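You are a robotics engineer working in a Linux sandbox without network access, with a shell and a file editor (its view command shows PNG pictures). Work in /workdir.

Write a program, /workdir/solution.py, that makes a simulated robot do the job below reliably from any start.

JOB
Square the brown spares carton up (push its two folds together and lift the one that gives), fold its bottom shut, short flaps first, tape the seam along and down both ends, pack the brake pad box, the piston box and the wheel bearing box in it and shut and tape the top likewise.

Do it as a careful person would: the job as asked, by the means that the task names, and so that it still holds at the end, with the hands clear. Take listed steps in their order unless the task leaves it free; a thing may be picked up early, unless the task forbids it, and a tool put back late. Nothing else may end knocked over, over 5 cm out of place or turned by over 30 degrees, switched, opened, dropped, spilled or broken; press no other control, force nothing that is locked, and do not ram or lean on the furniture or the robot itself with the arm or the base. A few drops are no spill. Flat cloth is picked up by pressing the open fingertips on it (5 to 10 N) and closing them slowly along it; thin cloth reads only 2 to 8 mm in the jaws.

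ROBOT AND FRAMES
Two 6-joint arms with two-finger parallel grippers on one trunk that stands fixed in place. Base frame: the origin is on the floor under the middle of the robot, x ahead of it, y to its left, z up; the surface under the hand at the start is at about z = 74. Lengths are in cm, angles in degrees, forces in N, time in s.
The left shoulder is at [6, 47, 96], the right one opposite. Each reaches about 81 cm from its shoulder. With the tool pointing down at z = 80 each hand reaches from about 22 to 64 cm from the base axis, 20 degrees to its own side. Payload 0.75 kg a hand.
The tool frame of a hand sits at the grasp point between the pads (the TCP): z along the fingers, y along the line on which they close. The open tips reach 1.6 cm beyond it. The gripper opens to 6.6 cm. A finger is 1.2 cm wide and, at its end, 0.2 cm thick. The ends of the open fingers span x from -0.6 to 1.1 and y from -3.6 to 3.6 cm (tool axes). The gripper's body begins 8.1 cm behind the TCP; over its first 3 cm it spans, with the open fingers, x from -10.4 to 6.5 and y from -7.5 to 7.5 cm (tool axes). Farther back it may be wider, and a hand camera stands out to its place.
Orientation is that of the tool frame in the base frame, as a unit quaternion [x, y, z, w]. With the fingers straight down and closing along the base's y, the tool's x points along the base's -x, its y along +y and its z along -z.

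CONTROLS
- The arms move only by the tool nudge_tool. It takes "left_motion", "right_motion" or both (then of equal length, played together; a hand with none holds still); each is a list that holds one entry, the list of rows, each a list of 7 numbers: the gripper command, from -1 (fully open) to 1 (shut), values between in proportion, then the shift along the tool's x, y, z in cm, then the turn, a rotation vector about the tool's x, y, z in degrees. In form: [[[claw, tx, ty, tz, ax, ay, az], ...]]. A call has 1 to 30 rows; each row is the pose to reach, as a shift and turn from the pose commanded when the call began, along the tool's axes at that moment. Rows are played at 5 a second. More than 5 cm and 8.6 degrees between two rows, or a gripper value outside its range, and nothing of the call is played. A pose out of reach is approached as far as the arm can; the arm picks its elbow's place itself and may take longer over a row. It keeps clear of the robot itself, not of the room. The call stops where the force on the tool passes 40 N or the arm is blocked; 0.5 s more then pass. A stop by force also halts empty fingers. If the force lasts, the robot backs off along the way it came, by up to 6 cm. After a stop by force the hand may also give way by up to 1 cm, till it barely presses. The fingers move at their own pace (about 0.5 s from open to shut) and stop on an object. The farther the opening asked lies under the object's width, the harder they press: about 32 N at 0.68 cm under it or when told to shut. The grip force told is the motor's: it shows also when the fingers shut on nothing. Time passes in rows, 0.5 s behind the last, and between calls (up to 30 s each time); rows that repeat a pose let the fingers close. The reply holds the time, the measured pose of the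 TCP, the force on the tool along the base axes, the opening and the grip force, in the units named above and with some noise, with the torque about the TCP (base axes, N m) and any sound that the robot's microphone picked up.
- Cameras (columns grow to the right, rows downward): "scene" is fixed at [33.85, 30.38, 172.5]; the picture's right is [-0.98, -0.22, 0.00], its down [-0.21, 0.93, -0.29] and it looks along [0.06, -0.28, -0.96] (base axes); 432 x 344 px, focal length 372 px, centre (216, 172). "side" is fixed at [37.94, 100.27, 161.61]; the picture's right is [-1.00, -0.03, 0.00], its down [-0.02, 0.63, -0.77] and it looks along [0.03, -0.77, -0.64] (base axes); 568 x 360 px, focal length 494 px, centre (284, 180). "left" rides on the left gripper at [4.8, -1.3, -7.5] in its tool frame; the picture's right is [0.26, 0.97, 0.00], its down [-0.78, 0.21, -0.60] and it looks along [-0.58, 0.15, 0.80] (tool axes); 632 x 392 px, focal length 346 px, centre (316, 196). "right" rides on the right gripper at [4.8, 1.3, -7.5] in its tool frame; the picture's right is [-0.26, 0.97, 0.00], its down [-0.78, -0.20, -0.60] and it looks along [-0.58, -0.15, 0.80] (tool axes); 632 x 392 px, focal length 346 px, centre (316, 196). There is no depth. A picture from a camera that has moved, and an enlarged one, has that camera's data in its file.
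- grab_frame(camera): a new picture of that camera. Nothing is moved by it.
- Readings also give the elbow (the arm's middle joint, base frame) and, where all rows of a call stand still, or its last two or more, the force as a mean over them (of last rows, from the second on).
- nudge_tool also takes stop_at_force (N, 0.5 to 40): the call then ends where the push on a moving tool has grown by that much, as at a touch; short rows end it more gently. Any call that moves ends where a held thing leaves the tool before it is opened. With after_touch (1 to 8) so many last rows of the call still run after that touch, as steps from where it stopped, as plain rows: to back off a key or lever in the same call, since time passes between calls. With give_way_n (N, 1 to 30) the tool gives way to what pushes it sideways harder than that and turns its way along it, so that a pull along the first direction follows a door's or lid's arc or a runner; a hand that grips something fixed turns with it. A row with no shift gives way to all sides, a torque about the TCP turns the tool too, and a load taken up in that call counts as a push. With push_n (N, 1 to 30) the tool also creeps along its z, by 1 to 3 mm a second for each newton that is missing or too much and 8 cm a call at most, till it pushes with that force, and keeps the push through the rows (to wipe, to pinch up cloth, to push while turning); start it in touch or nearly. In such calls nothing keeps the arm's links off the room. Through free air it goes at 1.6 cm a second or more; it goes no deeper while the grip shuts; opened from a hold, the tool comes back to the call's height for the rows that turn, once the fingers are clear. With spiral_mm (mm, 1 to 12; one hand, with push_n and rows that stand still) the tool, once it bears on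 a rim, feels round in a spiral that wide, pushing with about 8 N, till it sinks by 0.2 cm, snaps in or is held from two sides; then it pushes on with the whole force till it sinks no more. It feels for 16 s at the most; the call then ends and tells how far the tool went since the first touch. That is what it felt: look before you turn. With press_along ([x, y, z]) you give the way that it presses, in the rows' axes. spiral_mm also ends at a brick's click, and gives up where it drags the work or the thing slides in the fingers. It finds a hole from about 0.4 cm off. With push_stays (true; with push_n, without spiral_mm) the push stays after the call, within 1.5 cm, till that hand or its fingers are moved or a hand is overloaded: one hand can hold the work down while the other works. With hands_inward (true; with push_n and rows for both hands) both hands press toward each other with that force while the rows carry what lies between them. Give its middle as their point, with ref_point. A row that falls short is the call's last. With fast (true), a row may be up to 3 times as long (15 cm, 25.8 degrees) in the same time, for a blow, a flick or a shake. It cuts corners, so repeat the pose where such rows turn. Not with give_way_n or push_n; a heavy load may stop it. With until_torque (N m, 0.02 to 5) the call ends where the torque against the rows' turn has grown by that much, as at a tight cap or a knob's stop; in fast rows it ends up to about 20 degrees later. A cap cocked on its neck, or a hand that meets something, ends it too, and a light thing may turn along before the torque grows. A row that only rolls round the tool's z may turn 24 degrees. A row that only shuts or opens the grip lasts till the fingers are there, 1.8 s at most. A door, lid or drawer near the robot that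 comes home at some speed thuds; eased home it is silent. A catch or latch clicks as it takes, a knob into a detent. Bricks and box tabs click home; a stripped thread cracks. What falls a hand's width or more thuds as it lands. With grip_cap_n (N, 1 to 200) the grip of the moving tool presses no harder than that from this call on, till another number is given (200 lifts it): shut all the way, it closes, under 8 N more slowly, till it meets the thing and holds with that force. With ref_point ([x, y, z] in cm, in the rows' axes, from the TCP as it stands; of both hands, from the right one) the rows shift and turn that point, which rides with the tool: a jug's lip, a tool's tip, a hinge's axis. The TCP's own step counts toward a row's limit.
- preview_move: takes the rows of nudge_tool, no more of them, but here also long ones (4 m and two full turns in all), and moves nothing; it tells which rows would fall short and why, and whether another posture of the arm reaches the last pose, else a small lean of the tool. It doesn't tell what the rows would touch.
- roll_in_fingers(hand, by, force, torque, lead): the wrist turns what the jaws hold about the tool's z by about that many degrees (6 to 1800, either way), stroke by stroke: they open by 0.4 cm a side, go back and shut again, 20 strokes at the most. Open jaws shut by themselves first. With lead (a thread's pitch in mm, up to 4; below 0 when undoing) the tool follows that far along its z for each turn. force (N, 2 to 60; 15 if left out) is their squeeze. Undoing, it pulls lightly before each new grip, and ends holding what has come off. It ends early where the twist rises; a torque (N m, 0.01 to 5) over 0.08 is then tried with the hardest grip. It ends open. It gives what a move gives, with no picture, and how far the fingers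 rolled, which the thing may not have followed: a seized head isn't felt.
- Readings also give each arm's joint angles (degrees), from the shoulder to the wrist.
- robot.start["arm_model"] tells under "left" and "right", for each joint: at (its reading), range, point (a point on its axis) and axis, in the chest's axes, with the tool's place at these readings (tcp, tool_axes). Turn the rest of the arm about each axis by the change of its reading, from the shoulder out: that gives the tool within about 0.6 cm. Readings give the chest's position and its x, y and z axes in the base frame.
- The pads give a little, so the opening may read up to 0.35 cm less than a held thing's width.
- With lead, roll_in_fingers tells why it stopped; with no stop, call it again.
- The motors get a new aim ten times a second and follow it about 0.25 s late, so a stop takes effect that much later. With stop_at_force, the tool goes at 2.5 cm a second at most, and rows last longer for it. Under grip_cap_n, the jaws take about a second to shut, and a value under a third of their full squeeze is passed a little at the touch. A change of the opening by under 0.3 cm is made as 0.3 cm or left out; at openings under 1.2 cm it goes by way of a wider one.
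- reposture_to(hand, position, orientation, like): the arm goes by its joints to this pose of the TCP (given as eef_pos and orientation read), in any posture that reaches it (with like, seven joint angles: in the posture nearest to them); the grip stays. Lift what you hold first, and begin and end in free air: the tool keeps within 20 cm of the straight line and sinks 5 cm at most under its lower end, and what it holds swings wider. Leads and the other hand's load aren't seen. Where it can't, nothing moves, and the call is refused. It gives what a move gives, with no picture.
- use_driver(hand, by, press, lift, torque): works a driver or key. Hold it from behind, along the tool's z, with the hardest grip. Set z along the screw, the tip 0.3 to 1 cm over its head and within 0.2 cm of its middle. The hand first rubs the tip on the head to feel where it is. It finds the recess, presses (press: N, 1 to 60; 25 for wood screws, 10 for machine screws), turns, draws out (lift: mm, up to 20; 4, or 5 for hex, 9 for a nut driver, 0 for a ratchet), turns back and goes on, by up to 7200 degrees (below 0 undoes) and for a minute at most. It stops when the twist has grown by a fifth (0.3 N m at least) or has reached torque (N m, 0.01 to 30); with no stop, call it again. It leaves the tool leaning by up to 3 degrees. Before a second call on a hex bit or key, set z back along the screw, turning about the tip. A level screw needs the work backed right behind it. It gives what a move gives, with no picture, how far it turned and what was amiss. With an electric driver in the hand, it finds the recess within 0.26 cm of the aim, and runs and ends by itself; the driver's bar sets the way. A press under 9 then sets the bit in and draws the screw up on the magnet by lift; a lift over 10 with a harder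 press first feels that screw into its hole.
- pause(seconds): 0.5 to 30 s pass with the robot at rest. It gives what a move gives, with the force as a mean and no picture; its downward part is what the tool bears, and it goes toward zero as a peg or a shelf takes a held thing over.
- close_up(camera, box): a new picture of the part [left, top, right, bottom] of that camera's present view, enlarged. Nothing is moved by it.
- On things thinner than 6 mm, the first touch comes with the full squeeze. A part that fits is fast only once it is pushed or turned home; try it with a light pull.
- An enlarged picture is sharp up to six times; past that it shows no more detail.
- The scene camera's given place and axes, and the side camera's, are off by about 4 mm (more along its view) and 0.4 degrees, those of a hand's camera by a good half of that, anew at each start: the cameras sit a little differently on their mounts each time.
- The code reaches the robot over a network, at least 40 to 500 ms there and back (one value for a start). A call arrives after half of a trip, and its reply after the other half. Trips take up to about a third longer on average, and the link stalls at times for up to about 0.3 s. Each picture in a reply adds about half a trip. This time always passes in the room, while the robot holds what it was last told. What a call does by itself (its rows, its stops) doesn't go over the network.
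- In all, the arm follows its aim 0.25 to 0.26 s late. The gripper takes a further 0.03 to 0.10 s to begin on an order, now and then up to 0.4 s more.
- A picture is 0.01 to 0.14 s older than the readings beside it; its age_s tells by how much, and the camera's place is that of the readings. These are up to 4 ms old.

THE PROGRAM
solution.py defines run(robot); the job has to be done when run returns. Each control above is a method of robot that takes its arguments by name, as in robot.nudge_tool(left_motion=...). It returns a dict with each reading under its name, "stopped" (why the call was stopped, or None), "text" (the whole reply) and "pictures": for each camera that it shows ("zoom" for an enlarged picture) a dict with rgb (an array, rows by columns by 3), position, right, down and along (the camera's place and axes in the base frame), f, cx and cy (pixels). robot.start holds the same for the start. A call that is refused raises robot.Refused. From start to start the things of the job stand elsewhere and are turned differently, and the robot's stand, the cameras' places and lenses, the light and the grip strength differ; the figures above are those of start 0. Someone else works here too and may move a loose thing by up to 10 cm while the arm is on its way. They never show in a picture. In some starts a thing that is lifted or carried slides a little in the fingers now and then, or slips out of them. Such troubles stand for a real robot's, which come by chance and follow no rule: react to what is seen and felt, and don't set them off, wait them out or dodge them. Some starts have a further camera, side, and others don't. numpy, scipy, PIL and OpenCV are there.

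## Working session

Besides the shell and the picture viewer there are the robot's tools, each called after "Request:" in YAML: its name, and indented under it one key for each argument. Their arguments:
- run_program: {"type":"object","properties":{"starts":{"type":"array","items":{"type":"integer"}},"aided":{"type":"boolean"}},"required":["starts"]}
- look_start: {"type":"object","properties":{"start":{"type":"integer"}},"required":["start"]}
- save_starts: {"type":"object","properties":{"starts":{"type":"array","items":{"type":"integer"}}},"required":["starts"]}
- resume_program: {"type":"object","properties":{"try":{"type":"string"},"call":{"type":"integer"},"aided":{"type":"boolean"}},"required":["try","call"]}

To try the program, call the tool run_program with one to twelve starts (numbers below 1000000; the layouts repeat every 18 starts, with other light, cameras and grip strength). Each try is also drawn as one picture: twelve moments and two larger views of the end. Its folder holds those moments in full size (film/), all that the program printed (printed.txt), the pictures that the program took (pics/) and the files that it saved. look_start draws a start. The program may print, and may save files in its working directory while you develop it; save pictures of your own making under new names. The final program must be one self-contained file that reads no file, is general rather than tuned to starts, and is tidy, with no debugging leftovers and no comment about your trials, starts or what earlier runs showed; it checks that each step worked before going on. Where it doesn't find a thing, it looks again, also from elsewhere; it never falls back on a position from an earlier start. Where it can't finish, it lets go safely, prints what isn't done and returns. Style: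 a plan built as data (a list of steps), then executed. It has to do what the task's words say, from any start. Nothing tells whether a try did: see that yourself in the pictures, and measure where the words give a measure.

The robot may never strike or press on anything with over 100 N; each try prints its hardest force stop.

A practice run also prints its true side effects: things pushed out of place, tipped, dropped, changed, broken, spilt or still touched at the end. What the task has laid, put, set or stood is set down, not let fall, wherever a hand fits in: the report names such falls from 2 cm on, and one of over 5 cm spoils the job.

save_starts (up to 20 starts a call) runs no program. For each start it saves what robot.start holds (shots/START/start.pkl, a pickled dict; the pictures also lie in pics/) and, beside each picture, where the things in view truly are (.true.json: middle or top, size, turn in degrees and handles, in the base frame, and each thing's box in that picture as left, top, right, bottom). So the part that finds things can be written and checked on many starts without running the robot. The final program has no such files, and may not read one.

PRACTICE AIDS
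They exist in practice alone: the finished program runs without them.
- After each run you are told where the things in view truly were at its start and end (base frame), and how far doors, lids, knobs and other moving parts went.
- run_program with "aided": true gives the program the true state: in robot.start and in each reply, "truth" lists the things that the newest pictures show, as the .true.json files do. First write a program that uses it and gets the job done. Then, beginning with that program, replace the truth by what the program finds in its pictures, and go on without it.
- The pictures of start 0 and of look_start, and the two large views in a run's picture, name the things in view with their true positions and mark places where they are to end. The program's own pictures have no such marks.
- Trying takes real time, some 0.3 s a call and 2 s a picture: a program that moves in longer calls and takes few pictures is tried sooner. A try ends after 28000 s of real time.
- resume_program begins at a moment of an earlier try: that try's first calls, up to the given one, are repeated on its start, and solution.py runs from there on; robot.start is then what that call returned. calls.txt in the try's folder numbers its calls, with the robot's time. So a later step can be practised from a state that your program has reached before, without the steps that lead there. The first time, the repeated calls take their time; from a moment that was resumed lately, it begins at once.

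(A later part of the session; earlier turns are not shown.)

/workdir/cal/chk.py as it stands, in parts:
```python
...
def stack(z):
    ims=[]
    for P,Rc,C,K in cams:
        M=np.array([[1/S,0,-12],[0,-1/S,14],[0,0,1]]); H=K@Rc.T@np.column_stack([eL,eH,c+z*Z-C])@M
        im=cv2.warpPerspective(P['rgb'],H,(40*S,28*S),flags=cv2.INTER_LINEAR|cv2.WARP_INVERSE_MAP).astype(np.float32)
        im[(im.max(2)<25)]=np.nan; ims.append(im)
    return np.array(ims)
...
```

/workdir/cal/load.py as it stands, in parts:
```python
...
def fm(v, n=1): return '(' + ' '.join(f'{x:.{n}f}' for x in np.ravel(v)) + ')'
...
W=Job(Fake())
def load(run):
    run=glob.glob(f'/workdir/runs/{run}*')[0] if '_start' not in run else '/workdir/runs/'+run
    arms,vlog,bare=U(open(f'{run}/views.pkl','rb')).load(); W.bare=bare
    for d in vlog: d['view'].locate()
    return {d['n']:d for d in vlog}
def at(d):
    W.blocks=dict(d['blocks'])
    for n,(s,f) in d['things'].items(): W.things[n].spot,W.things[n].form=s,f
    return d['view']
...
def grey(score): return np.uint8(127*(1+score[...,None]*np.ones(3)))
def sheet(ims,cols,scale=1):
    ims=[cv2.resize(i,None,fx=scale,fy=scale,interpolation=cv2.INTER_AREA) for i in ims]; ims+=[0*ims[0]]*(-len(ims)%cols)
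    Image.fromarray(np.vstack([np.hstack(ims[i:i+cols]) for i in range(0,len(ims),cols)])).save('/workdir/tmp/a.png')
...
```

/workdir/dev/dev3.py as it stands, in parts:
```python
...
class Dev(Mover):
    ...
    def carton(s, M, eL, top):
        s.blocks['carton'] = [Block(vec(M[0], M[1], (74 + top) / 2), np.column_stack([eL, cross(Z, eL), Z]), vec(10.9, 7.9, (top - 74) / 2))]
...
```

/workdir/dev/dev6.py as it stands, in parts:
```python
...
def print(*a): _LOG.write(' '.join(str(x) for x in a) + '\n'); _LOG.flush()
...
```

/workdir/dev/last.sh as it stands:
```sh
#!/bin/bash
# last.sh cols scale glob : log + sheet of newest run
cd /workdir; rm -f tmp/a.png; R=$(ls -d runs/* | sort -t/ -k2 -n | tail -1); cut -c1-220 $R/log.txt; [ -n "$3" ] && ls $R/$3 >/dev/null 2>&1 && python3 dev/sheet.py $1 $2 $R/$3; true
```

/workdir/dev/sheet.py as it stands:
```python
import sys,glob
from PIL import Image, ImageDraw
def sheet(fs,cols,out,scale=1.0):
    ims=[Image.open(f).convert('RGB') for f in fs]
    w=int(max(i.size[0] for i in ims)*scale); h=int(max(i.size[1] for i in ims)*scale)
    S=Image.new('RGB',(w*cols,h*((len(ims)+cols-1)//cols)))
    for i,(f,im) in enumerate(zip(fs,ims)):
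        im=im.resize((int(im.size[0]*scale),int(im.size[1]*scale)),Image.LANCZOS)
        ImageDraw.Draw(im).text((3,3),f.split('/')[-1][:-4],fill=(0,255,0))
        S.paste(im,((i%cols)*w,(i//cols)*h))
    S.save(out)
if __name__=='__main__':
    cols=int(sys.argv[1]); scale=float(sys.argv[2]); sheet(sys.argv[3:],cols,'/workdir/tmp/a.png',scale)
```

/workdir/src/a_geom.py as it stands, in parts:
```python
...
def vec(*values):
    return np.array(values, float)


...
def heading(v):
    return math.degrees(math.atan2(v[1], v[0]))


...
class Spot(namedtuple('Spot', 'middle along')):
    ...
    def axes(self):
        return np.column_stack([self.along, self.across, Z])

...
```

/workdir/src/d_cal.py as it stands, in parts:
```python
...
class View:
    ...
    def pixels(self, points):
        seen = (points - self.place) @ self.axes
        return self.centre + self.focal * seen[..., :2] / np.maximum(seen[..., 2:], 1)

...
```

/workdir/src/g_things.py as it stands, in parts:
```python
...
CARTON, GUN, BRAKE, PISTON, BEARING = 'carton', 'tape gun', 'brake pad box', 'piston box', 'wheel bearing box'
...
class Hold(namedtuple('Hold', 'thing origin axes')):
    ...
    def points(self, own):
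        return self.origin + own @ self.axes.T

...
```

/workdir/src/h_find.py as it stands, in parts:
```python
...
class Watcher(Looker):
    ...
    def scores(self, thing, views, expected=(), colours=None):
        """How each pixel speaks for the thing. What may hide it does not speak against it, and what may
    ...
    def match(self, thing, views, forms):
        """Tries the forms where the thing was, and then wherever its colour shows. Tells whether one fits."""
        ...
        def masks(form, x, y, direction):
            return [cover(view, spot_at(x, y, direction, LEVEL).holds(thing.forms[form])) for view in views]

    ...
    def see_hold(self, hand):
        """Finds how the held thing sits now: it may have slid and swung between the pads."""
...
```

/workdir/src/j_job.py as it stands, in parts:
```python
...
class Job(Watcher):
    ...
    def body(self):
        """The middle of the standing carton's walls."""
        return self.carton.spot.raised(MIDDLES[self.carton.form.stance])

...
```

```bash
cd /workdir && dev/last.sh 4 0.6 'm*.png'
```

```text
resumed 406.1 406.1
== 5 [406.1] tape its bottom
  [425] v43 confirm carton 0/140491 err(-0.33 0.34 0.08)
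  [455] v45 ok carton folded (40.6 -16.1 -100.8) err(-0.09 0.35 0.18) mis 0.015 firm 1586 next pressed -744 W(90) b(84 84 27 27) t(0 0 1 -0)
  [470] v47 confirm carton 822/110152 err(-0.09 0.35 0.18)
  [483.6] shut C(39.8 -16.4 86.6) y-104 W(90) b(90 90 88 90) t(0 0 3 -2) |l e(0.1 -0.1 -0.1) F(-2 7 23)
  [489] v48 confirm tape g 513/35460 err(-0.02 0.31 -0.26)
  [499] v49 hold tape g (-0.3 0.3 -3.8) mis 0.080 w 2.18 err(-0.1 0.6 -0.0) piv 91.2 true 90.9
  [503] v50 hold tape g (-0.2 -0.2 15.2) mis 0.083 w 2.18 err(-0.0 0.5 -0.3) piv 106.5 true 106.1
  [513] v51 hold tape g (-0.2 0.6 0.3) mis 0.105 w 2.18 err(0.1 0.2 0.5) piv 106.8 true 106.7
  [516.7] wall roller(-13.2 -0.2 -4.9) slant 16 C(40.0 -16.4 86.6) y-104 W(90) b(90 90 88 90) t(0 0 2 -1) |l e(0.2 -0.1 -0.1) F(0 2 25) |r e(-0.1 -0.2 0.5) F(-4 -7 -8)
   >> 524.1 ['heard=rip']
  [524.1] stick roller(-11.9 -0.1 -5.1) slant 15 C(40.1 -16.8 86.6) y-103 W(90) b(90 90 88 90) t(0 0 0 1) |l e(0.8 0.4 -0.1) F(1 -8 25) |r e(-0.1 0.2 0.6) F(-2 4 -7)
   >> 529.8 ['heard=rip, rip, rip']
  [529.8] up roller(-11.3 1.3 0.3) slant 24 C(40.1 -16.8 86.6) y-103 W(90) b(90 90 88 90) t(0 0 0 0) |l e(1.2 0.6 -0.1) F(0 -3 27) |r e(1.2 -1.2 1.6) F(7 10 4)
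  [537.4] edge roller(-8.6 1.9 1.0) slant 23 C(40.0 -16.8 86.6) y-103 W(90) b(90 90 88 90) t(0 0 0 0) |l e(0.8 0.4 -0.1) F(0 -1 26) |r e(0.6 -0.8 0.1) F(7 6 3)
   >> 548.9 ['heard=snap']
  [552.8] top roller(8.2 2.4 1.0) slant 34 C(40.3 -16.9 86.6) y-103 W(90) b(90 90 90 90) t(0 0 -2 3) |l e(0.3 0.1 -0.1) F(0 -3 21) |r e(0.2 -0.5 0.1) F(3 2 9)
  [573.5] over roller(12.0 1.9 -2.0) slant 53 C(40.2 -16.8 86.6) y-103 W(90) b(90 90 90 90) t(0 0 -1 2) |l e(-0.5 -0.4 -0.1) F(0 0 24) |r e(-0.3 -1.0 -0.9) F(-2 -10 -2)
  [576.3] down3_54 roller(11.9 2.0 -3.7) slant 53 C(40.2 -16.8 86.6) y-103 W(90) b(90 90 90 90) t(0 0 -1 2) |l e(-0.6 -0.4 -0.1) F(0 1 24) |r e(-0.1 -0.9 -0.7) F(-2 -8 0)
  [578.5] down4_54 roller(12.1 2.2 -4.8) slant 52 C(40.2 -16.8 86.6) y-103 W(90) b(90 90 90 90) t(0 0 -1 2) |l e(-0.6 -0.4 -0.1) F(0 1 25) |r e(-0.1 -0.8 -0.7) F(-2 -11 0)
  [580.6] down4.8_54 roller(12.1 2.2 -5.6) slant 52 C(40.2 -16.8 86.6) y-103 W(90) b(90 90 90 90) t(0 0 -1 2) |l e(-0.6 -0.4 -0.1) F(1 1 25) |r e(0.0 -0.9 -0.7) F(-3 -10 -1)
  [583.2] down5.3_50 roller(12.0 2.6 -5.8) slant 49 C(40.2 -16.8 86.6) y-103 W(90) b(90 90 90 90) t(0 0 -1 2) |l e(-0.6 -0.4 -0.1) F(1 0 24) |r e(0.2 -1.0 -0.5) F(-3 -11 -6)
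  [586.1] down5.3_44 roller(12.1 2.6 -5.8) slant 43 C(40.2 -16.8 86.6) y-103 W(90) b(90 90 90 90) t(0 0 -1 2) |l e(-0.6 -0.4 -0.1) F(0 0 24) |r e(0.2 -1.1 -0.6) F(-1 -10 -7)
  [589.0] down5.3_38 roller(12.2 2.6 -5.6) slant 37 C(40.2 -16.8 86.6) y-103 W(90) b(90 90 90 90) t(0 0 -1 2) |l e(-0.5 -0.4 -0.1) F(0 0 25) |r e(0.2 -1.4 -0.5) F(-2 -12 -6)
  [592.3] down5.3_30 roller(12.7 2.7 -5.3) slant 30 C(40.5 -16.6 86.6) y-103 W(90) b(90 90 90 90) t(0 0 -2 3) |l e(-0.3 -0.3 -0.1) F(0 4 25) |r e(0.6 -1.6 -0.1) F(-7 -14 1)
  [626] v53 ok carton shut (40.3 -16.2 -102.6) err(-0.15 0.43 0.41) mis 0.006 firm 683 next pressed -2060 W(90) b(90 90 90 90) t(0 0 -1 2)
  tape False (0.10 1.00 0.00 1.00)
Trouble at "tape its bottom": the tape does not hold the seam and both ends
  [634] v55 ok carton shut (40.3 -16.1 -102.4) err(-0.12 0.45 0.61) mis 0.010 firm 724 next pressed -2735 W(90) b(90 90 90 90) t(0 0 -1 2)
  tape False (0.10 1.00 0.00 1.00)
  [639] v56 ok tape g  (33.8 -44.8 -0.6) err(-0.20 0.43 -0.64) mis 0.024 firm 535
  [651] v58 confirm carton 595/87601 err(-0.12 0.45 0.61)
  [664.2] shut C(41.0 -16.8 86.6) y-104 W(90) b(90 90 90 90) t(0 0 -2 4) |l e(-0.9 -0.4 -0.2) F(-4 7 24)
  [670] v59 confirm tape g 312/35121 err(-0.20 0.43 -0.64)
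  [680] v60 hold tape g (-0.3 0.6 -1.5) mis 0.059 w 2.18 err(0.0 0.5 0.1) piv 93.5 true 94.4
  [683] v61 hold tape g (-0.2 0.1 10.4) mis 0.068 w 2.18 err(-0.1 0.5 0.1) piv 103.9 true 104.4
  [693] v62 hold tape g (-0.2 -0.2 1.8) mis 0.077 w 2.18 err(0.1 0.2 0.1) piv 105.8 true 105.1
  [697.4] wall roller(-13.7 -1.0 -5.4) slant 16 C(41.1 -16.9 86.6) y-104 W(90) b(90 90 90 90) t(0 0 -3 5) |l e(-0.7 -0.4 -0.2) F(-2 0 24) |r e(-0.1 0.1 0.3) F(-5 -6 -9)
  [704.2] stick roller(-12.0 -0.9 -5.5) slant 15 C(41.2 -16.9 86.6) y-104 W(90) b(90 90 90 90) t(0 0 -4 5) |l e(-0.6 -0.5 -0.2) F(-4 0 24) |r e(0.0 0.4 0.4) F(-3 4 -6)
   >> 710.0 ['heard=rip, rip, rip']
  [710.0] up roller(-11.8 0.1 0.1) slant 24 C(41.2 -16.9 86.6) y-104 W(90) b(90 90 90 90) t(0 0 -4 6) |l e(-0.6 -0.4 -0.2) F(-3 -1 24) |r e(0.8 -0.5 1.5) F(5 9 1)
  [717.6] edge roller(-9.1 -0.7 0.9) slant 24 C(41.2 -16.9 86.6) y-104 W(90) b(90 90 90 90) t(0 0 -4 6) |l e(-0.6 -0.5 -0.2) F(-2 4 23) |r e(0.3 0.1 0.3) F(6 5 3)
   >> 728.9 ['heard=rip, rip, rip, rip']
   >> 732.8 ['heard=rip, rip']
  [732.8] top roller(7.9 -0.1 0.9) slant 34 C(41.0 -16.9 86.6) y-104 W(90) b(90 90 90 90) t(0 0 -3 5) |l e(0.3 0.0 -0.2) F(-2 1 18) |r e(0.4 -0.1 0.3) F(3 2 12)
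   >> 743.8 ['heard=rip']
   >> 752.4 ['heard=rip']
  [753.4] over roller(11.9 0.2 -2.3) slant 53 C(40.8 -16.8 86.6) y-104 W(90) b(90 90 90 90) t(0 0 -1 3) |l e(0.3 0.1 -0.2) F(-1 7 24) |r e(-0.0 -1.0 -1.0) F(-4 -11 -2)
  [756.1] down3_54 roller(12.0 0.2 -4.0) slant 52 C(40.8 -16.8 86.6) y-104 W(90) b(90 90 90 90) t(0 0 -1 3) |l e(0.3 0.1 -0.2) F(-2 7 25) |r e(0.1 -0.8 -0.5) F(-2 -9 -1)
   >> 758.3 ['heard=rip']
  [758.3] down4_54 roller(12.0 0.1 -5.2) slant 52 C(40.8 -16.8 86.6) y-104 W(90) b(90 90 90 90) t(0 0 -1 3) |l e(0.3 0.1 -0.2) F(0 6 24) |r e(0.0 -0.8 -0.8) F(-2 -10 0)
  [760.2] down4.8_54 roller(12.0 0.4 -6.0) slant 52 C(40.8 -16.8 86.6) y-104 W(90) b(90 90 90 90) t(0 0 -1 3) |l e(0.3 0.1 -0.2) F(0 7 25) |r e(0.0 -0.8 -0.8) F(-4 -10 -1)
  [762.8] down5.3_50 roller(12.0 0.5 -6.2) slant 49 C(40.8 -16.8 86.6) y-104 W(90) b(90 90 90 90) t(0 0 -1 3) |l e(0.3 0.1 -0.2) F(-1 6 24) |r e(0.4 -1.0 -0.6) F(-2 -9 -7)
  [765.8] down5.3_44 roller(12.1 0.7 -6.2) slant 43 C(40.8 -16.8 86.6) y-104 W(90) b(90 90 90 90) t(0 0 -1 3) |l e(0.4 0.2 -0.2) F(0 6 25) |r e(0.3 -1.1 -0.7) F(-2 -10 -5)
   >> 768.7 ['heard=snap']
  [768.7] down5.3_38 roller(12.2 0.7 -6.1) slant 37 C(40.8 -16.8 86.6) y-104 W(90) b(90 90 90 90) t(0 0 -2 3) |l e(0.4 0.1 -0.2) F(0 5 24) |r e(0.3 -1.3 -0.5) F(-4 -12 -3)
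  [803] v64 ok carton shut (40.7 -16.4 -103.4) err(-0.17 0.35 0.58) mis 0.008 firm 759 next pressed -1957 W(90) b(90 90 90 90) t(0 0 -1 2)
  tape True (1.00 1.00 1.00 1.00)
== 6 [803.2] turn it over
  [823] v66 confirm carton 267/166046 err(-0.17 0.35 0.58)
  [868] v68 ok carton open (40.9 0.5 -90.6) err(-0.33 0.49 0.43) mis 0.015 firm 1474 next front in -5549 W(90) b(90 90 90 90) t(1 1 -1 1)
== 7 [868.1] pack the brake pad box
  [874] v70 ok carton open (40.9 0.5 -90.7) err(-0.34 0.47 0.26) mis 0.024 firm 1223 next front in -5257 W(90) b(90 90 90 90) t(1 1 -1 1)
  [880] v71 ok brake   (33.7 32.3 61.9) err(-0.80 0.56 1.89) mis 0.001 firm 66
  [890] v72 confirm brake  34/15309 err(-0.80 0.56 1.89)
  [910] v73 hold brake  (-0.2 0.3 2.7) mis 0.007 w 4.91 err(-0.2 0.6 0.3)
  [935] v75 ok carton open (40.9 0.5 -90.8) err(-0.34 0.51 0.17) mis 0.074 firm 1485 next front in -5291 W(90) b(90 90 90 90) t(1 1 -1 1)
== 8 [934.8] pack the piston box
  [941] v77 ok carton open (40.9 0.5 -90.7) err(-0.33 0.52 0.26) mis 0.071 firm 1482 next front in -5337 W(90) b(90 90 90 90) t(1 1 -1 1)
  [947] v78 ok piston  (56.2 18.5 80.5) err(-0.62 0.58 0.50) mis 0.000 firm 101
  [954] v79 confirm piston 0/18720 err(-0.62 0.58 0.50)
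  [976] v80 hold piston (0.1 0.4 -0.3) mis 0.000 w 5.26 err(0.5 0.2 0.2)
  [997] v82 ok carton open (40.8 0.5 -90.6) err(-0.36 0.48 0.35) mis 0.099 firm 1531 next front in -5339 W(90) b(90 90 90 90) t(1 1 -1 1)
== 9 [997.0] pack the wheel bearing box
  [1003] v84 ok carton open (40.8 0.5 -90.7) err(-0.38 0.48 0.29) mis 0.095 firm 1600 next front in -5312 W(90) b(90 90 90 90) t(1 1 -1 1)
  [1010] v85 ok wheel   (49.1 30.7 160.7) err(-0.70 0.59 0.65) mis 0.000 firm 106
  [1015] v86 confirm wheel  0/16174 err(-0.70 0.59 0.65)
  [1038] v87 hold wheel  (-0.1 0.0 0.8) mis 0.001 w 4.56 err(0.1 0.4 0.1)
  [1063] v89 ok carton open (40.8 0.5 -90.9) err(-0.36 0.52 0.08) mis 0.086 firm 1555 next front in -5514 W(90) b(90 90 90 90) t(1 1 -1 1)
== 10 [1062.8] fold its top shut
  [1079] v91 confirm carton 1076/130502 err(-0.36 0.52 0.08)
  [1116] v93 ok carton front in (40.8 0.5 -90.8) err(-0.39 0.49 0.19) mis 0.018 firm 1556 next shorts in -1140 W(90) b(90 90 90 90) t(84 84 -1 26)
  [1139] v95 confirm carton 972/70869 err(-0.39 0.49 0.19)
  [1179] v97 ok carton folded (40.8 0.5 -90.5) err(-0.34 0.45 0.47) mis 0.018 firm 1470 next pressed -1503 W(90) b(90 90 90 90) t(84 84 26 26)
== 11 [1178.7] tape its top
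  [1185] v98 ok tape g  (32.8 -44.6 -0.9) err(-0.20 0.46 0.08) mis 0.025 firm 541
  [1200] v100 confirm carton 604/144700 err(-0.34 0.45 0.47)
  [1226] v102 ok carton folded (39.4 -15.5 -100.9) err(-0.26 0.45 0.06) mis 0.015 firm 1269 next pressed -2194 W(90) b(90 90 90 90) t(84 84 26 26)
  [1241] v104 confirm carton 391/110405 err(-0.26 0.45 0.06)
  [1254.1] shut C(39.0 -15.7 79.2) y-105 W(90) b(90 90 90 90) t(90 90 90 88) |l e(0.2 -0.2 -0.3) F(-1 2 21)
  [1261] v105 confirm tape g 342/35663 err(-0.20 0.46 0.08)
  [1271] v106 hold tape g (-0.4 1.1 -3.3) mis 0.073 w 2.18 err(-0.0 0.5 0.7) piv 91.7 true 93.2
  [1274] v107 hold tape g (-0.1 1.6 7.2) mis 0.108 w 2.18 err(0.1 0.5 2.1) piv 99.0 true 105.4
  [1285] v108 hold tape g (-0.5 -2.3 8.1) mis 0.043 w 2.18 err(0.2 0.2 0.1) piv 107.0 true 106.4
  [1289.5] wall roller(-13.0 0.3 -5.1) slant 15 C(39.0 -15.7 79.2) y-105 W(90) b(90 90 90 90) t(90 90 90 88) |l e(0.2 -0.2 -0.3) F(-1 0 21) |r e(0.1 -0.2 0.4) F(-4 -6 -7)
  [1296.3] stick roller(-11.9 0.0 -5.2) slant 15 C(39.0 -15.9 79.2) y-105 W(90) b(90 90 90 90) t(90 90 90 88) |l e(1.1 0.4 -0.3) F(0 -4 22) |r e(0.1 0.5 0.5) F(-1 5 -3)
   >> 1302.1 ['heard=rip, rip']
  [1302.1] up roller(-11.9 1.4 0.0) slant 24 C(39.0 -16.1 79.2) y-104 W(90) b(90 90 90 90) t(90 90 90 88) |l e(1.1 0.4 -0.3) F(-1 0 22) |r e(0.9 -0.6 1.3) F(6 9 0)
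   >> 1309.7 ['heard=rip']
  [1309.7] edge roller(-9.0 1.0 0.8) slant 23 C(39.0 -16.1 79.2) y-104 W(90) b(90 90 90 90) t(90 90 90 90) |l e(0.3 -0.1 -0.3) F(-2 6 21) |r e(0.2 -0.4 0.1) F(4 6 1)
   >> 1321.0 ['heard=rip, rip, rip, rip']
   >> 1324.9 ['heard=rip']
  [1324.9] top roller(8.2 1.7 0.9) slant 33 C(39.0 -16.1 79.2) y-104 W(90) b(90 90 90 90) t(90 90 90 90) |l e(-0.0 0.1 -0.4) F(-6 9 20) |r e(0.2 -0.5 0.1) F(2 2 11)
   >> 1344.5 ['heard=snap, rip']
  [1345.7] over roller(11.9 1.3 -1.8) slant 54 C(39.2 -15.8 79.2) y-103 W(90) b(90 90 90 90) t(90 90 90 90) |l e(-0.8 -0.9 -0.4) F(0 1 19) |r e(-0.2 -0.8 -0.8) F(-3 -9 -2)
   >> 1348.4 ['heard=rip']
  [1348.4] down3_54 roller(12.0 1.3 -3.8) slant 53 C(39.2 -15.8 79.2) y-103 W(90) b(90 90 90 90) t(90 90 90 90) |l e(-0.8 -0.8 -0.4) F(0 1 20) |r e(-0.3 -0.6 -0.5) F(-2 -9 -2)
   >> 1350.5 ['heard=rip']
  [1350.5] down4_54 roller(12.1 1.3 -4.7) slant 52 C(39.2 -15.8 79.2) y-103 W(90) b(90 90 90 90) t(90 90 90 90) |l e(-0.8 -0.8 -0.4) F(1 2 19) |r e(-0.3 -0.6 -0.6) F(-2 -9 0)
  [1352.7] down4.8_54 roller(11.9 1.3 -5.4) slant 53 C(39.2 -15.8 79.2) y-103 W(90) b(90 90 90 90) t(90 90 90 90) |l e(-0.8 -0.8 -0.4) F(1 1 19) |r e(-0.2 -0.6 -0.5) F(-3 -10 -1)
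   >> 1355.3 ['heard=snap, rip']
  [1355.3] down5.3_50 roller(11.9 1.7 -5.9) slant 49 C(39.2 -15.8 79.2) y-103 W(90) b(90 90 90 90) t(90 90 90 90) |l e(-0.8 -0.8 -0.4) F(0 0 19) |r e(0.1 -0.8 -0.5) F(-2 -9 -6)
   >> 1362.0 ['heard=snap']
  [1390] v110 ok carton shut (39.0 -15.5 -102.9) err(-0.21 0.21 0.09) mis 0.031 firm 870 next pressed -2186 W(90) b(90 90 90 90) t(90 90 90 90)
  tape False (1.00 1.00 0.60 1.00)
Trouble at "tape its top": the tape does not hold the seam and both ends
  [1397] v112 ok carton shut (39.0 -15.6 -102.5) err(-0.20 0.14 0.47) mis 0.039 firm 658 next pressed -2328 W(90) b(90 90 90 90) t(90 90 90 90)
  tape False (1.00 1.00 0.60 1.00)
  [1403] v113 ok tape g  (32.0 -44.7 -1.3) err(-0.12 0.42 -0.27) mis 0.018 firm 533
  [1416] v115 confirm carton 261/89686 err(-0.20 0.14 0.47)
  [1429.8] shut C(39.2 -15.8 79.2) y-103 W(90) b(90 90 90 90) t(90 90 90 90) |l e(0.1 -0.1 -0.3) F(0 0 20)
  [1436] v116 confirm tape g 294/35449 err(-0.12 0.42 -0.27)
  [1446] v117 hold tape g (-0.2 0.4 -1.0) mis 0.057 w 2.18 err(0.1 0.5 -0.1) piv 94.0 true 95.2
  [1449] v118 hold tape g (-0.2 -0.0 10.8) mis 0.057 w 2.18 err(-0.0 0.5 -0.2) piv 104.8 true 104.9
  [1459] v119 hold tape g (-0.3 0.2 1.6) mis 0.080 w 2.18 err(0.1 0.2 0.3) piv 106.4 true 105.1
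  [1462.8] wall roller(-13.1 0.3 -4.9) slant 16 C(39.2 -15.8 79.2) y-103 W(90) b(90 90 90 90) t(90 90 90 90) |l e(0.1 -0.1 -0.3) F(-1 0 20) |r e(0.1 -0.1 0.5) F(-4 -6 -7)
   >> 1469.6 ['heard=rip']
  [1469.6] stick roller(-12.2 -0.2 -5.0) slant 16 C(39.2 -15.9 79.2) y-103 W(90) b(90 90 90 90) t(90 90 90 90) |l e(1.3 0.6 -0.3) F(0 -4 21) |r e(0.0 0.6 0.5) F(-1 5 -4)
   >> 1475.4 ['heard=rip, rip, rip']
  [1475.4] up roller(-11.1 1.1 0.4) slant 24 C(39.2 -16.1 79.2) y-103 W(90) b(90 90 90 90) t(90 90 90 90) |l e(1.9 0.9 -0.3) F(0 2 22) |r e(1.1 -0.9 1.5) F(5 8 1)
  [1483.1] edge roller(-8.6 0.3 0.9) slant 23 C(39.1 -16.1 79.2) y-103 W(90) b(90 90 90 90) t(90 90 90 90) |l e(0.3 -0.0 -0.3) F(-1 3 21) |r e(0.3 -0.5 -0.0) F(4 7 1)
   >> 1494.4 ['heard=rip, rip, rip, rip, rip']
   >> 1498.4 ['heard=rip, rip']
  [1498.4] top roller(8.5 -0.3 0.9) slant 33 C(39.2 -16.1 79.2) y-103 W(90) b(90 90 90 90) t(90 90 90 90) |l e(-0.1 0.2 -0.3) F(-5 8 20) |r e(0.2 -0.5 -0.0) F(3 3 9)
   >> 1509.6 ['heard=rip']
   >> 1518.2 ['heard=rip']
  [1519.3] over roller(12.0 -0.6 -1.9) slant 53 C(39.3 -16.2 79.2) y-103 W(90) b(90 90 90 90) t(90 90 90 90) |l e(-0.1 -0.1 -0.4) F(-3 9 23) |r e(-0.4 -0.8 -0.9) F(-3 -11 -2)
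   >> 1522.1 ['heard=rip']
  [1522.1] down3_54 roller(11.9 -0.5 -3.7) slant 53 C(39.3 -16.2 79.2) y-103 W(90) b(90 90 90 90) t(90 90 90 90) |l e(-0.1 -0.1 -0.4) F(-3 9 23) |r e(-0.2 -0.7 -0.6) F(-3 -10 -1)
   >> 1524.3 ['heard=rip']
  [1524.3] down4_54 roller(11.9 -0.3 -4.7) slant 53 C(39.3 -16.2 79.2) y-103 W(90) b(90 90 90 90) t(90 90 90 90) |l e(-0.1 -0.1 -0.4) F(-2 8 21) |r e(-0.1 -0.7 -0.6) F(-2 -11 0)
  [1526.5] down4.8_54 roller(12.1 -0.4 -5.5) slant 52 C(39.3 -16.2 79.2) y-103 W(90) b(90 90 90 90) t(90 90 90 90) |l e(-0.1 -0.1 -0.4) F(-2 8 22) |r e(-0.2 -0.7 -0.6) F(-2 -10 0)
   >> 1529.0 ['heard=snap, rip']
  [1529.0] down5.3_50 roller(12.0 -0.2 -5.7) slant 49 C(39.3 -16.2 79.2) y-103 W(90) b(90 90 90 90) t(90 90 90 90) |l e(-0.1 -0.1 -0.4) F(-2 9 22) |r e(0.1 -0.8 -0.5) F(-1 -10 -6)
   >> 1536.1 ['heard=snap']
  [1564] v121 ok carton shut (39.1 -16.1 -102.4) err(-0.16 0.18 0.62) mis 0.037 firm 800 next pressed -2173 W(90) b(90 90 90 90) t(90 90 90 90)
  tape True (1.00 1.00 1.00 1.00)
== 12 [1564.1] take the hands away
real 1825 clock 1576.2
```

```bash
cd /workdir
ls runs/089_start0/m*.png | head -60 | xargs -n1 basename | tr '\n' ' '; cd runs/089_start0; python3 ../../dev/sheet.py 4 0.72 m0[1-6]*.png m1[4-9]*.png
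```

```text
(no output)
```

View /workdir/tmp/a.png

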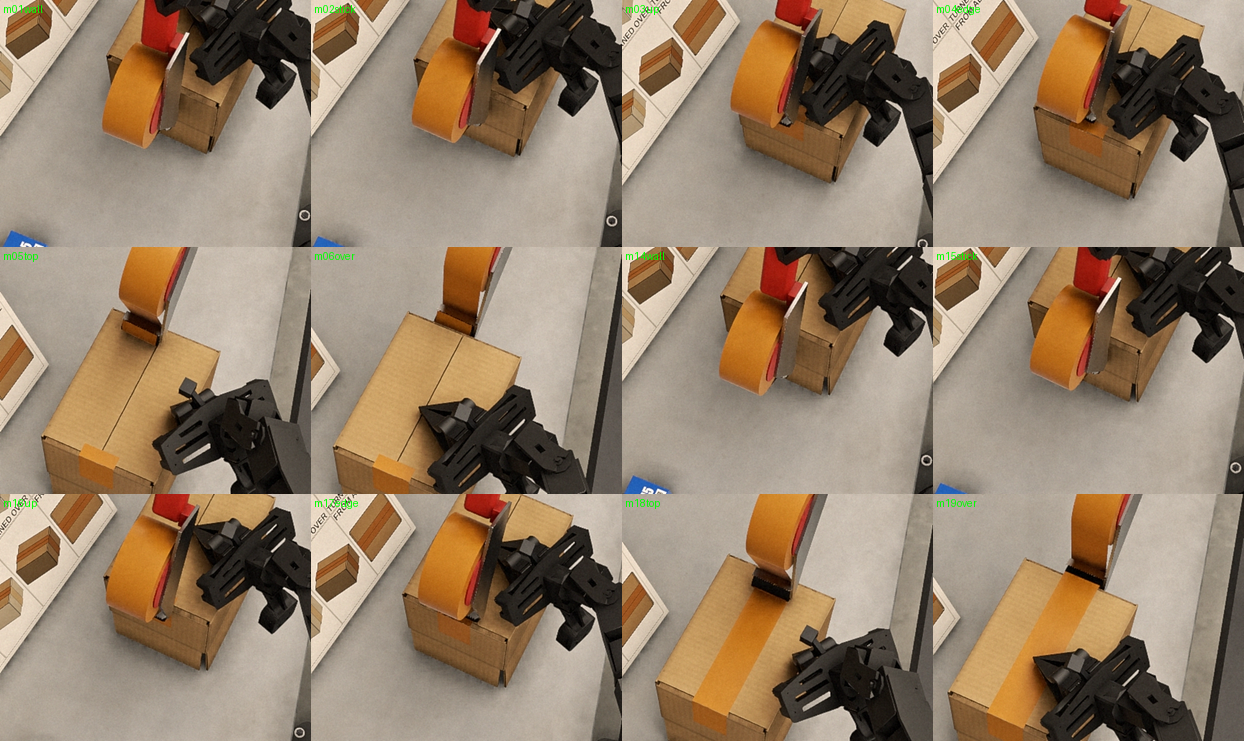

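```bash
cd /workdir
cat > cal/t7.py <<'E'
exec(open('/workdir/cal/load.py').read())
L=load(sys.argv[1]); ims=[]
ns=[n for n in L if L[n]['tag']=='tape_shows']; pairs=list(zip(ns[::2],ns[1::2]))
if len(sys.argv)>2: pairs=[pairs[int(k)] for k in sys.argv[2:]]
for a,b in pairs:
    at(L[b]); vs=[L[a]['view'],L[b]['view']]; W.match(W.carton,vs,[W.carton.form._replace(state='shut')]); body=W.body; row=[]
    for v,side in zip(vs,(1,-1)):
        ss,aa=np.meshgrid(np.arange(-10,10.5,0.05),np.arange(-4,4,0.05),indexing='ij')
        P=body.middle+np.stack([-side*np.where(ss<0,10.85+ss,10.85),aa,np.where(ss<0,5.25,5.25-ss)],-1)@body.axes.T
        im=cv2.remap(v.rgb,np.float32(v.pixels(P)),None,cv2.INTER_CUBIC)
        for k in range(0,9): cv2.line(im,(0,(k+10)*20),(25 if k%5==0 else 10,(k+10)*20),(0,255,0),1)
        ims.append(im)
sheet(ims,min(8,len(ims)),1)
E
python3 cal/t7.py 089 0 2 3 5
```

```text
(no output)
```

View /workdir/tmp/a.png

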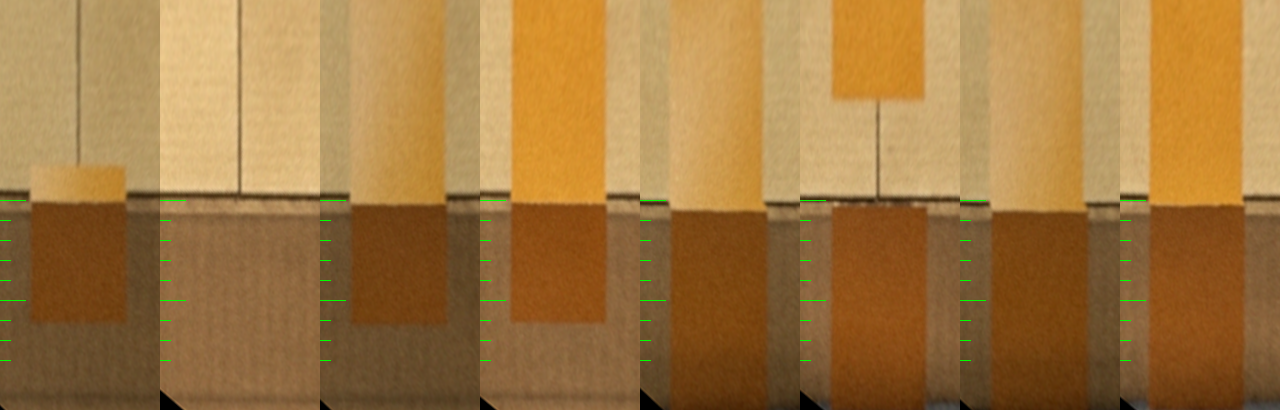

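```bash
cd /workdir && cat > cal/t8.py <<'E'
exec(open('/workdir/cal/load.py').read())
def holdfit(d):
    v=at(d); a=W.arms['right']; a.hold=d['hold']; W.snap=lambda h:v; W.width=lambda h:2.2
    try: W.see_hold('right')
    except Trouble as e: print(e)
    t=d['truth'][GUN]; p,R=v.tool; dd=R.T@(vec(*t['centre'])-t['handles'][0]); f=W.last_fit
    print(d['n'],fm(f.values),'mis %.3f piv %.1f true %.1f'%(f.misfit,a.hold.pivot,heading((-dd[0],dd[2]))),'err',fm(a.hold.points(vec(0,0,2.9))-R.T@(vec(*t['handles'][0])+(-.15,.42,0)-p)))
    im=v.rgb.copy(); g=grey(np.maximum(*f.scores)*(np.abs(f.scores[1])>0.01)+(f.scores[0]>0)*(np.abs(f.scores[1])<=0.01))
    for k in f.masks(*f.values):
        for i in (im,g): cv2.drawContours(i,cv2.findContours(k,cv2.RETR_LIST,cv2.CHAIN_APPROX_NONE)[0],-1,(0,255,0),1)
    return [im[:260,160:560],g[:260,160:560]]
L=load(sys.argv[1]); ims=[]
for n,d in L.items():
    if d['tag']=='see_hold' and d['hold'].thing.name==GUN:
        i=holdfit(d)
        if str(n) in sys.argv[2:]: ims+=i
if ims: sheet(ims,4,0.75)
E
python3 cal/t8.py 089 50 51 107 108
```

```text
49 (-0.0 0.8 -13.6) mis 0.080 piv 81.4 true 90.9 err (0.2 0.1 0.6)Traceback (most recent call last):
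  File "/workdir/cal/t8.py", line 15, in <module>
    i=holdfit(d)
  File "/workdir/cal/t8.py", line 8, in holdfit
    im=v.rgb.copy(); g=grey(np.maximum(*f.scores)*(np.abs(f.scores[1])>0.01)+(f.scores[0]>0)*(np.abs(f.scores[1])<=0.01))
                            ~~~~~~~~~~^^^^^^^^^^^
TypeError: maximum() takes from 2 to 3 positional arguments but 1 were given
```

View /workdir/tmp/a.png

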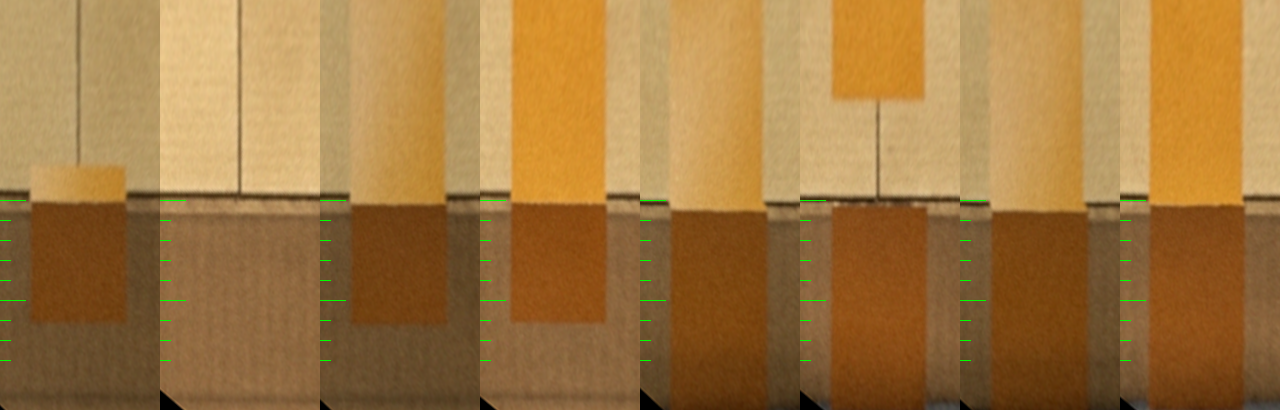

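```bash
cd /workdir && sed -i "s/a.hold=d\['hold'\];/a.hold=d['hold']._replace(thing=W.gun);/" cal/t8.py && python3 cal/t8.py 089 50 51 107 108
```

```text
49 (-0.3 0.3 -3.8) mis 0.080 piv 91.2 true 90.9 err (-0.2 0.1 0.1)
50 (-0.2 -0.2 15.2) mis 0.083 piv 106.5 true 106.1 err (-0.1 0.1 -0.2)
51 (-0.2 0.6 0.3) mis 0.105 piv 106.8 true 106.7 err (-0.2 -0.1 0.4)
60 (-0.3 0.6 -1.5) mis 0.059 piv 93.5 true 94.4 err (-0.1 0.0 0.2)
61 (-0.2 0.1 10.4) mis 0.068 piv 103.9 true 104.4 err (-0.2 0.1 0.2)
62 (-0.2 -0.2 1.8) mis 0.077 piv 105.8 true 105.1 err (-0.2 -0.1 -0.0)
106 (-0.4 1.1 -3.3) mis 0.073 piv 91.7 true 93.2 err (-0.2 0.1 0.7)
107 (-0.1 1.6 7.2) mis 0.108 piv 99.0 true 105.4 err (-0.0 0.1 2.2)
108 (-0.5 -2.3 8.1) mis 0.043 piv 107.0 true 106.4 err (-0.0 -0.1 -0.1)
117 (-0.2 0.4 -1.0) mis 0.057 piv 94.0 true 95.2 err (-0.0 0.1 0.0)
118 (-0.2 -0.0 10.8) mis 0.057 piv 104.8 true 104.9 err (-0.1 0.1 -0.1)
119 (-0.3 0.2 1.6) mis 0.080 piv 106.4 true 105.1 err (-0.2 -0.1 0.2)
```

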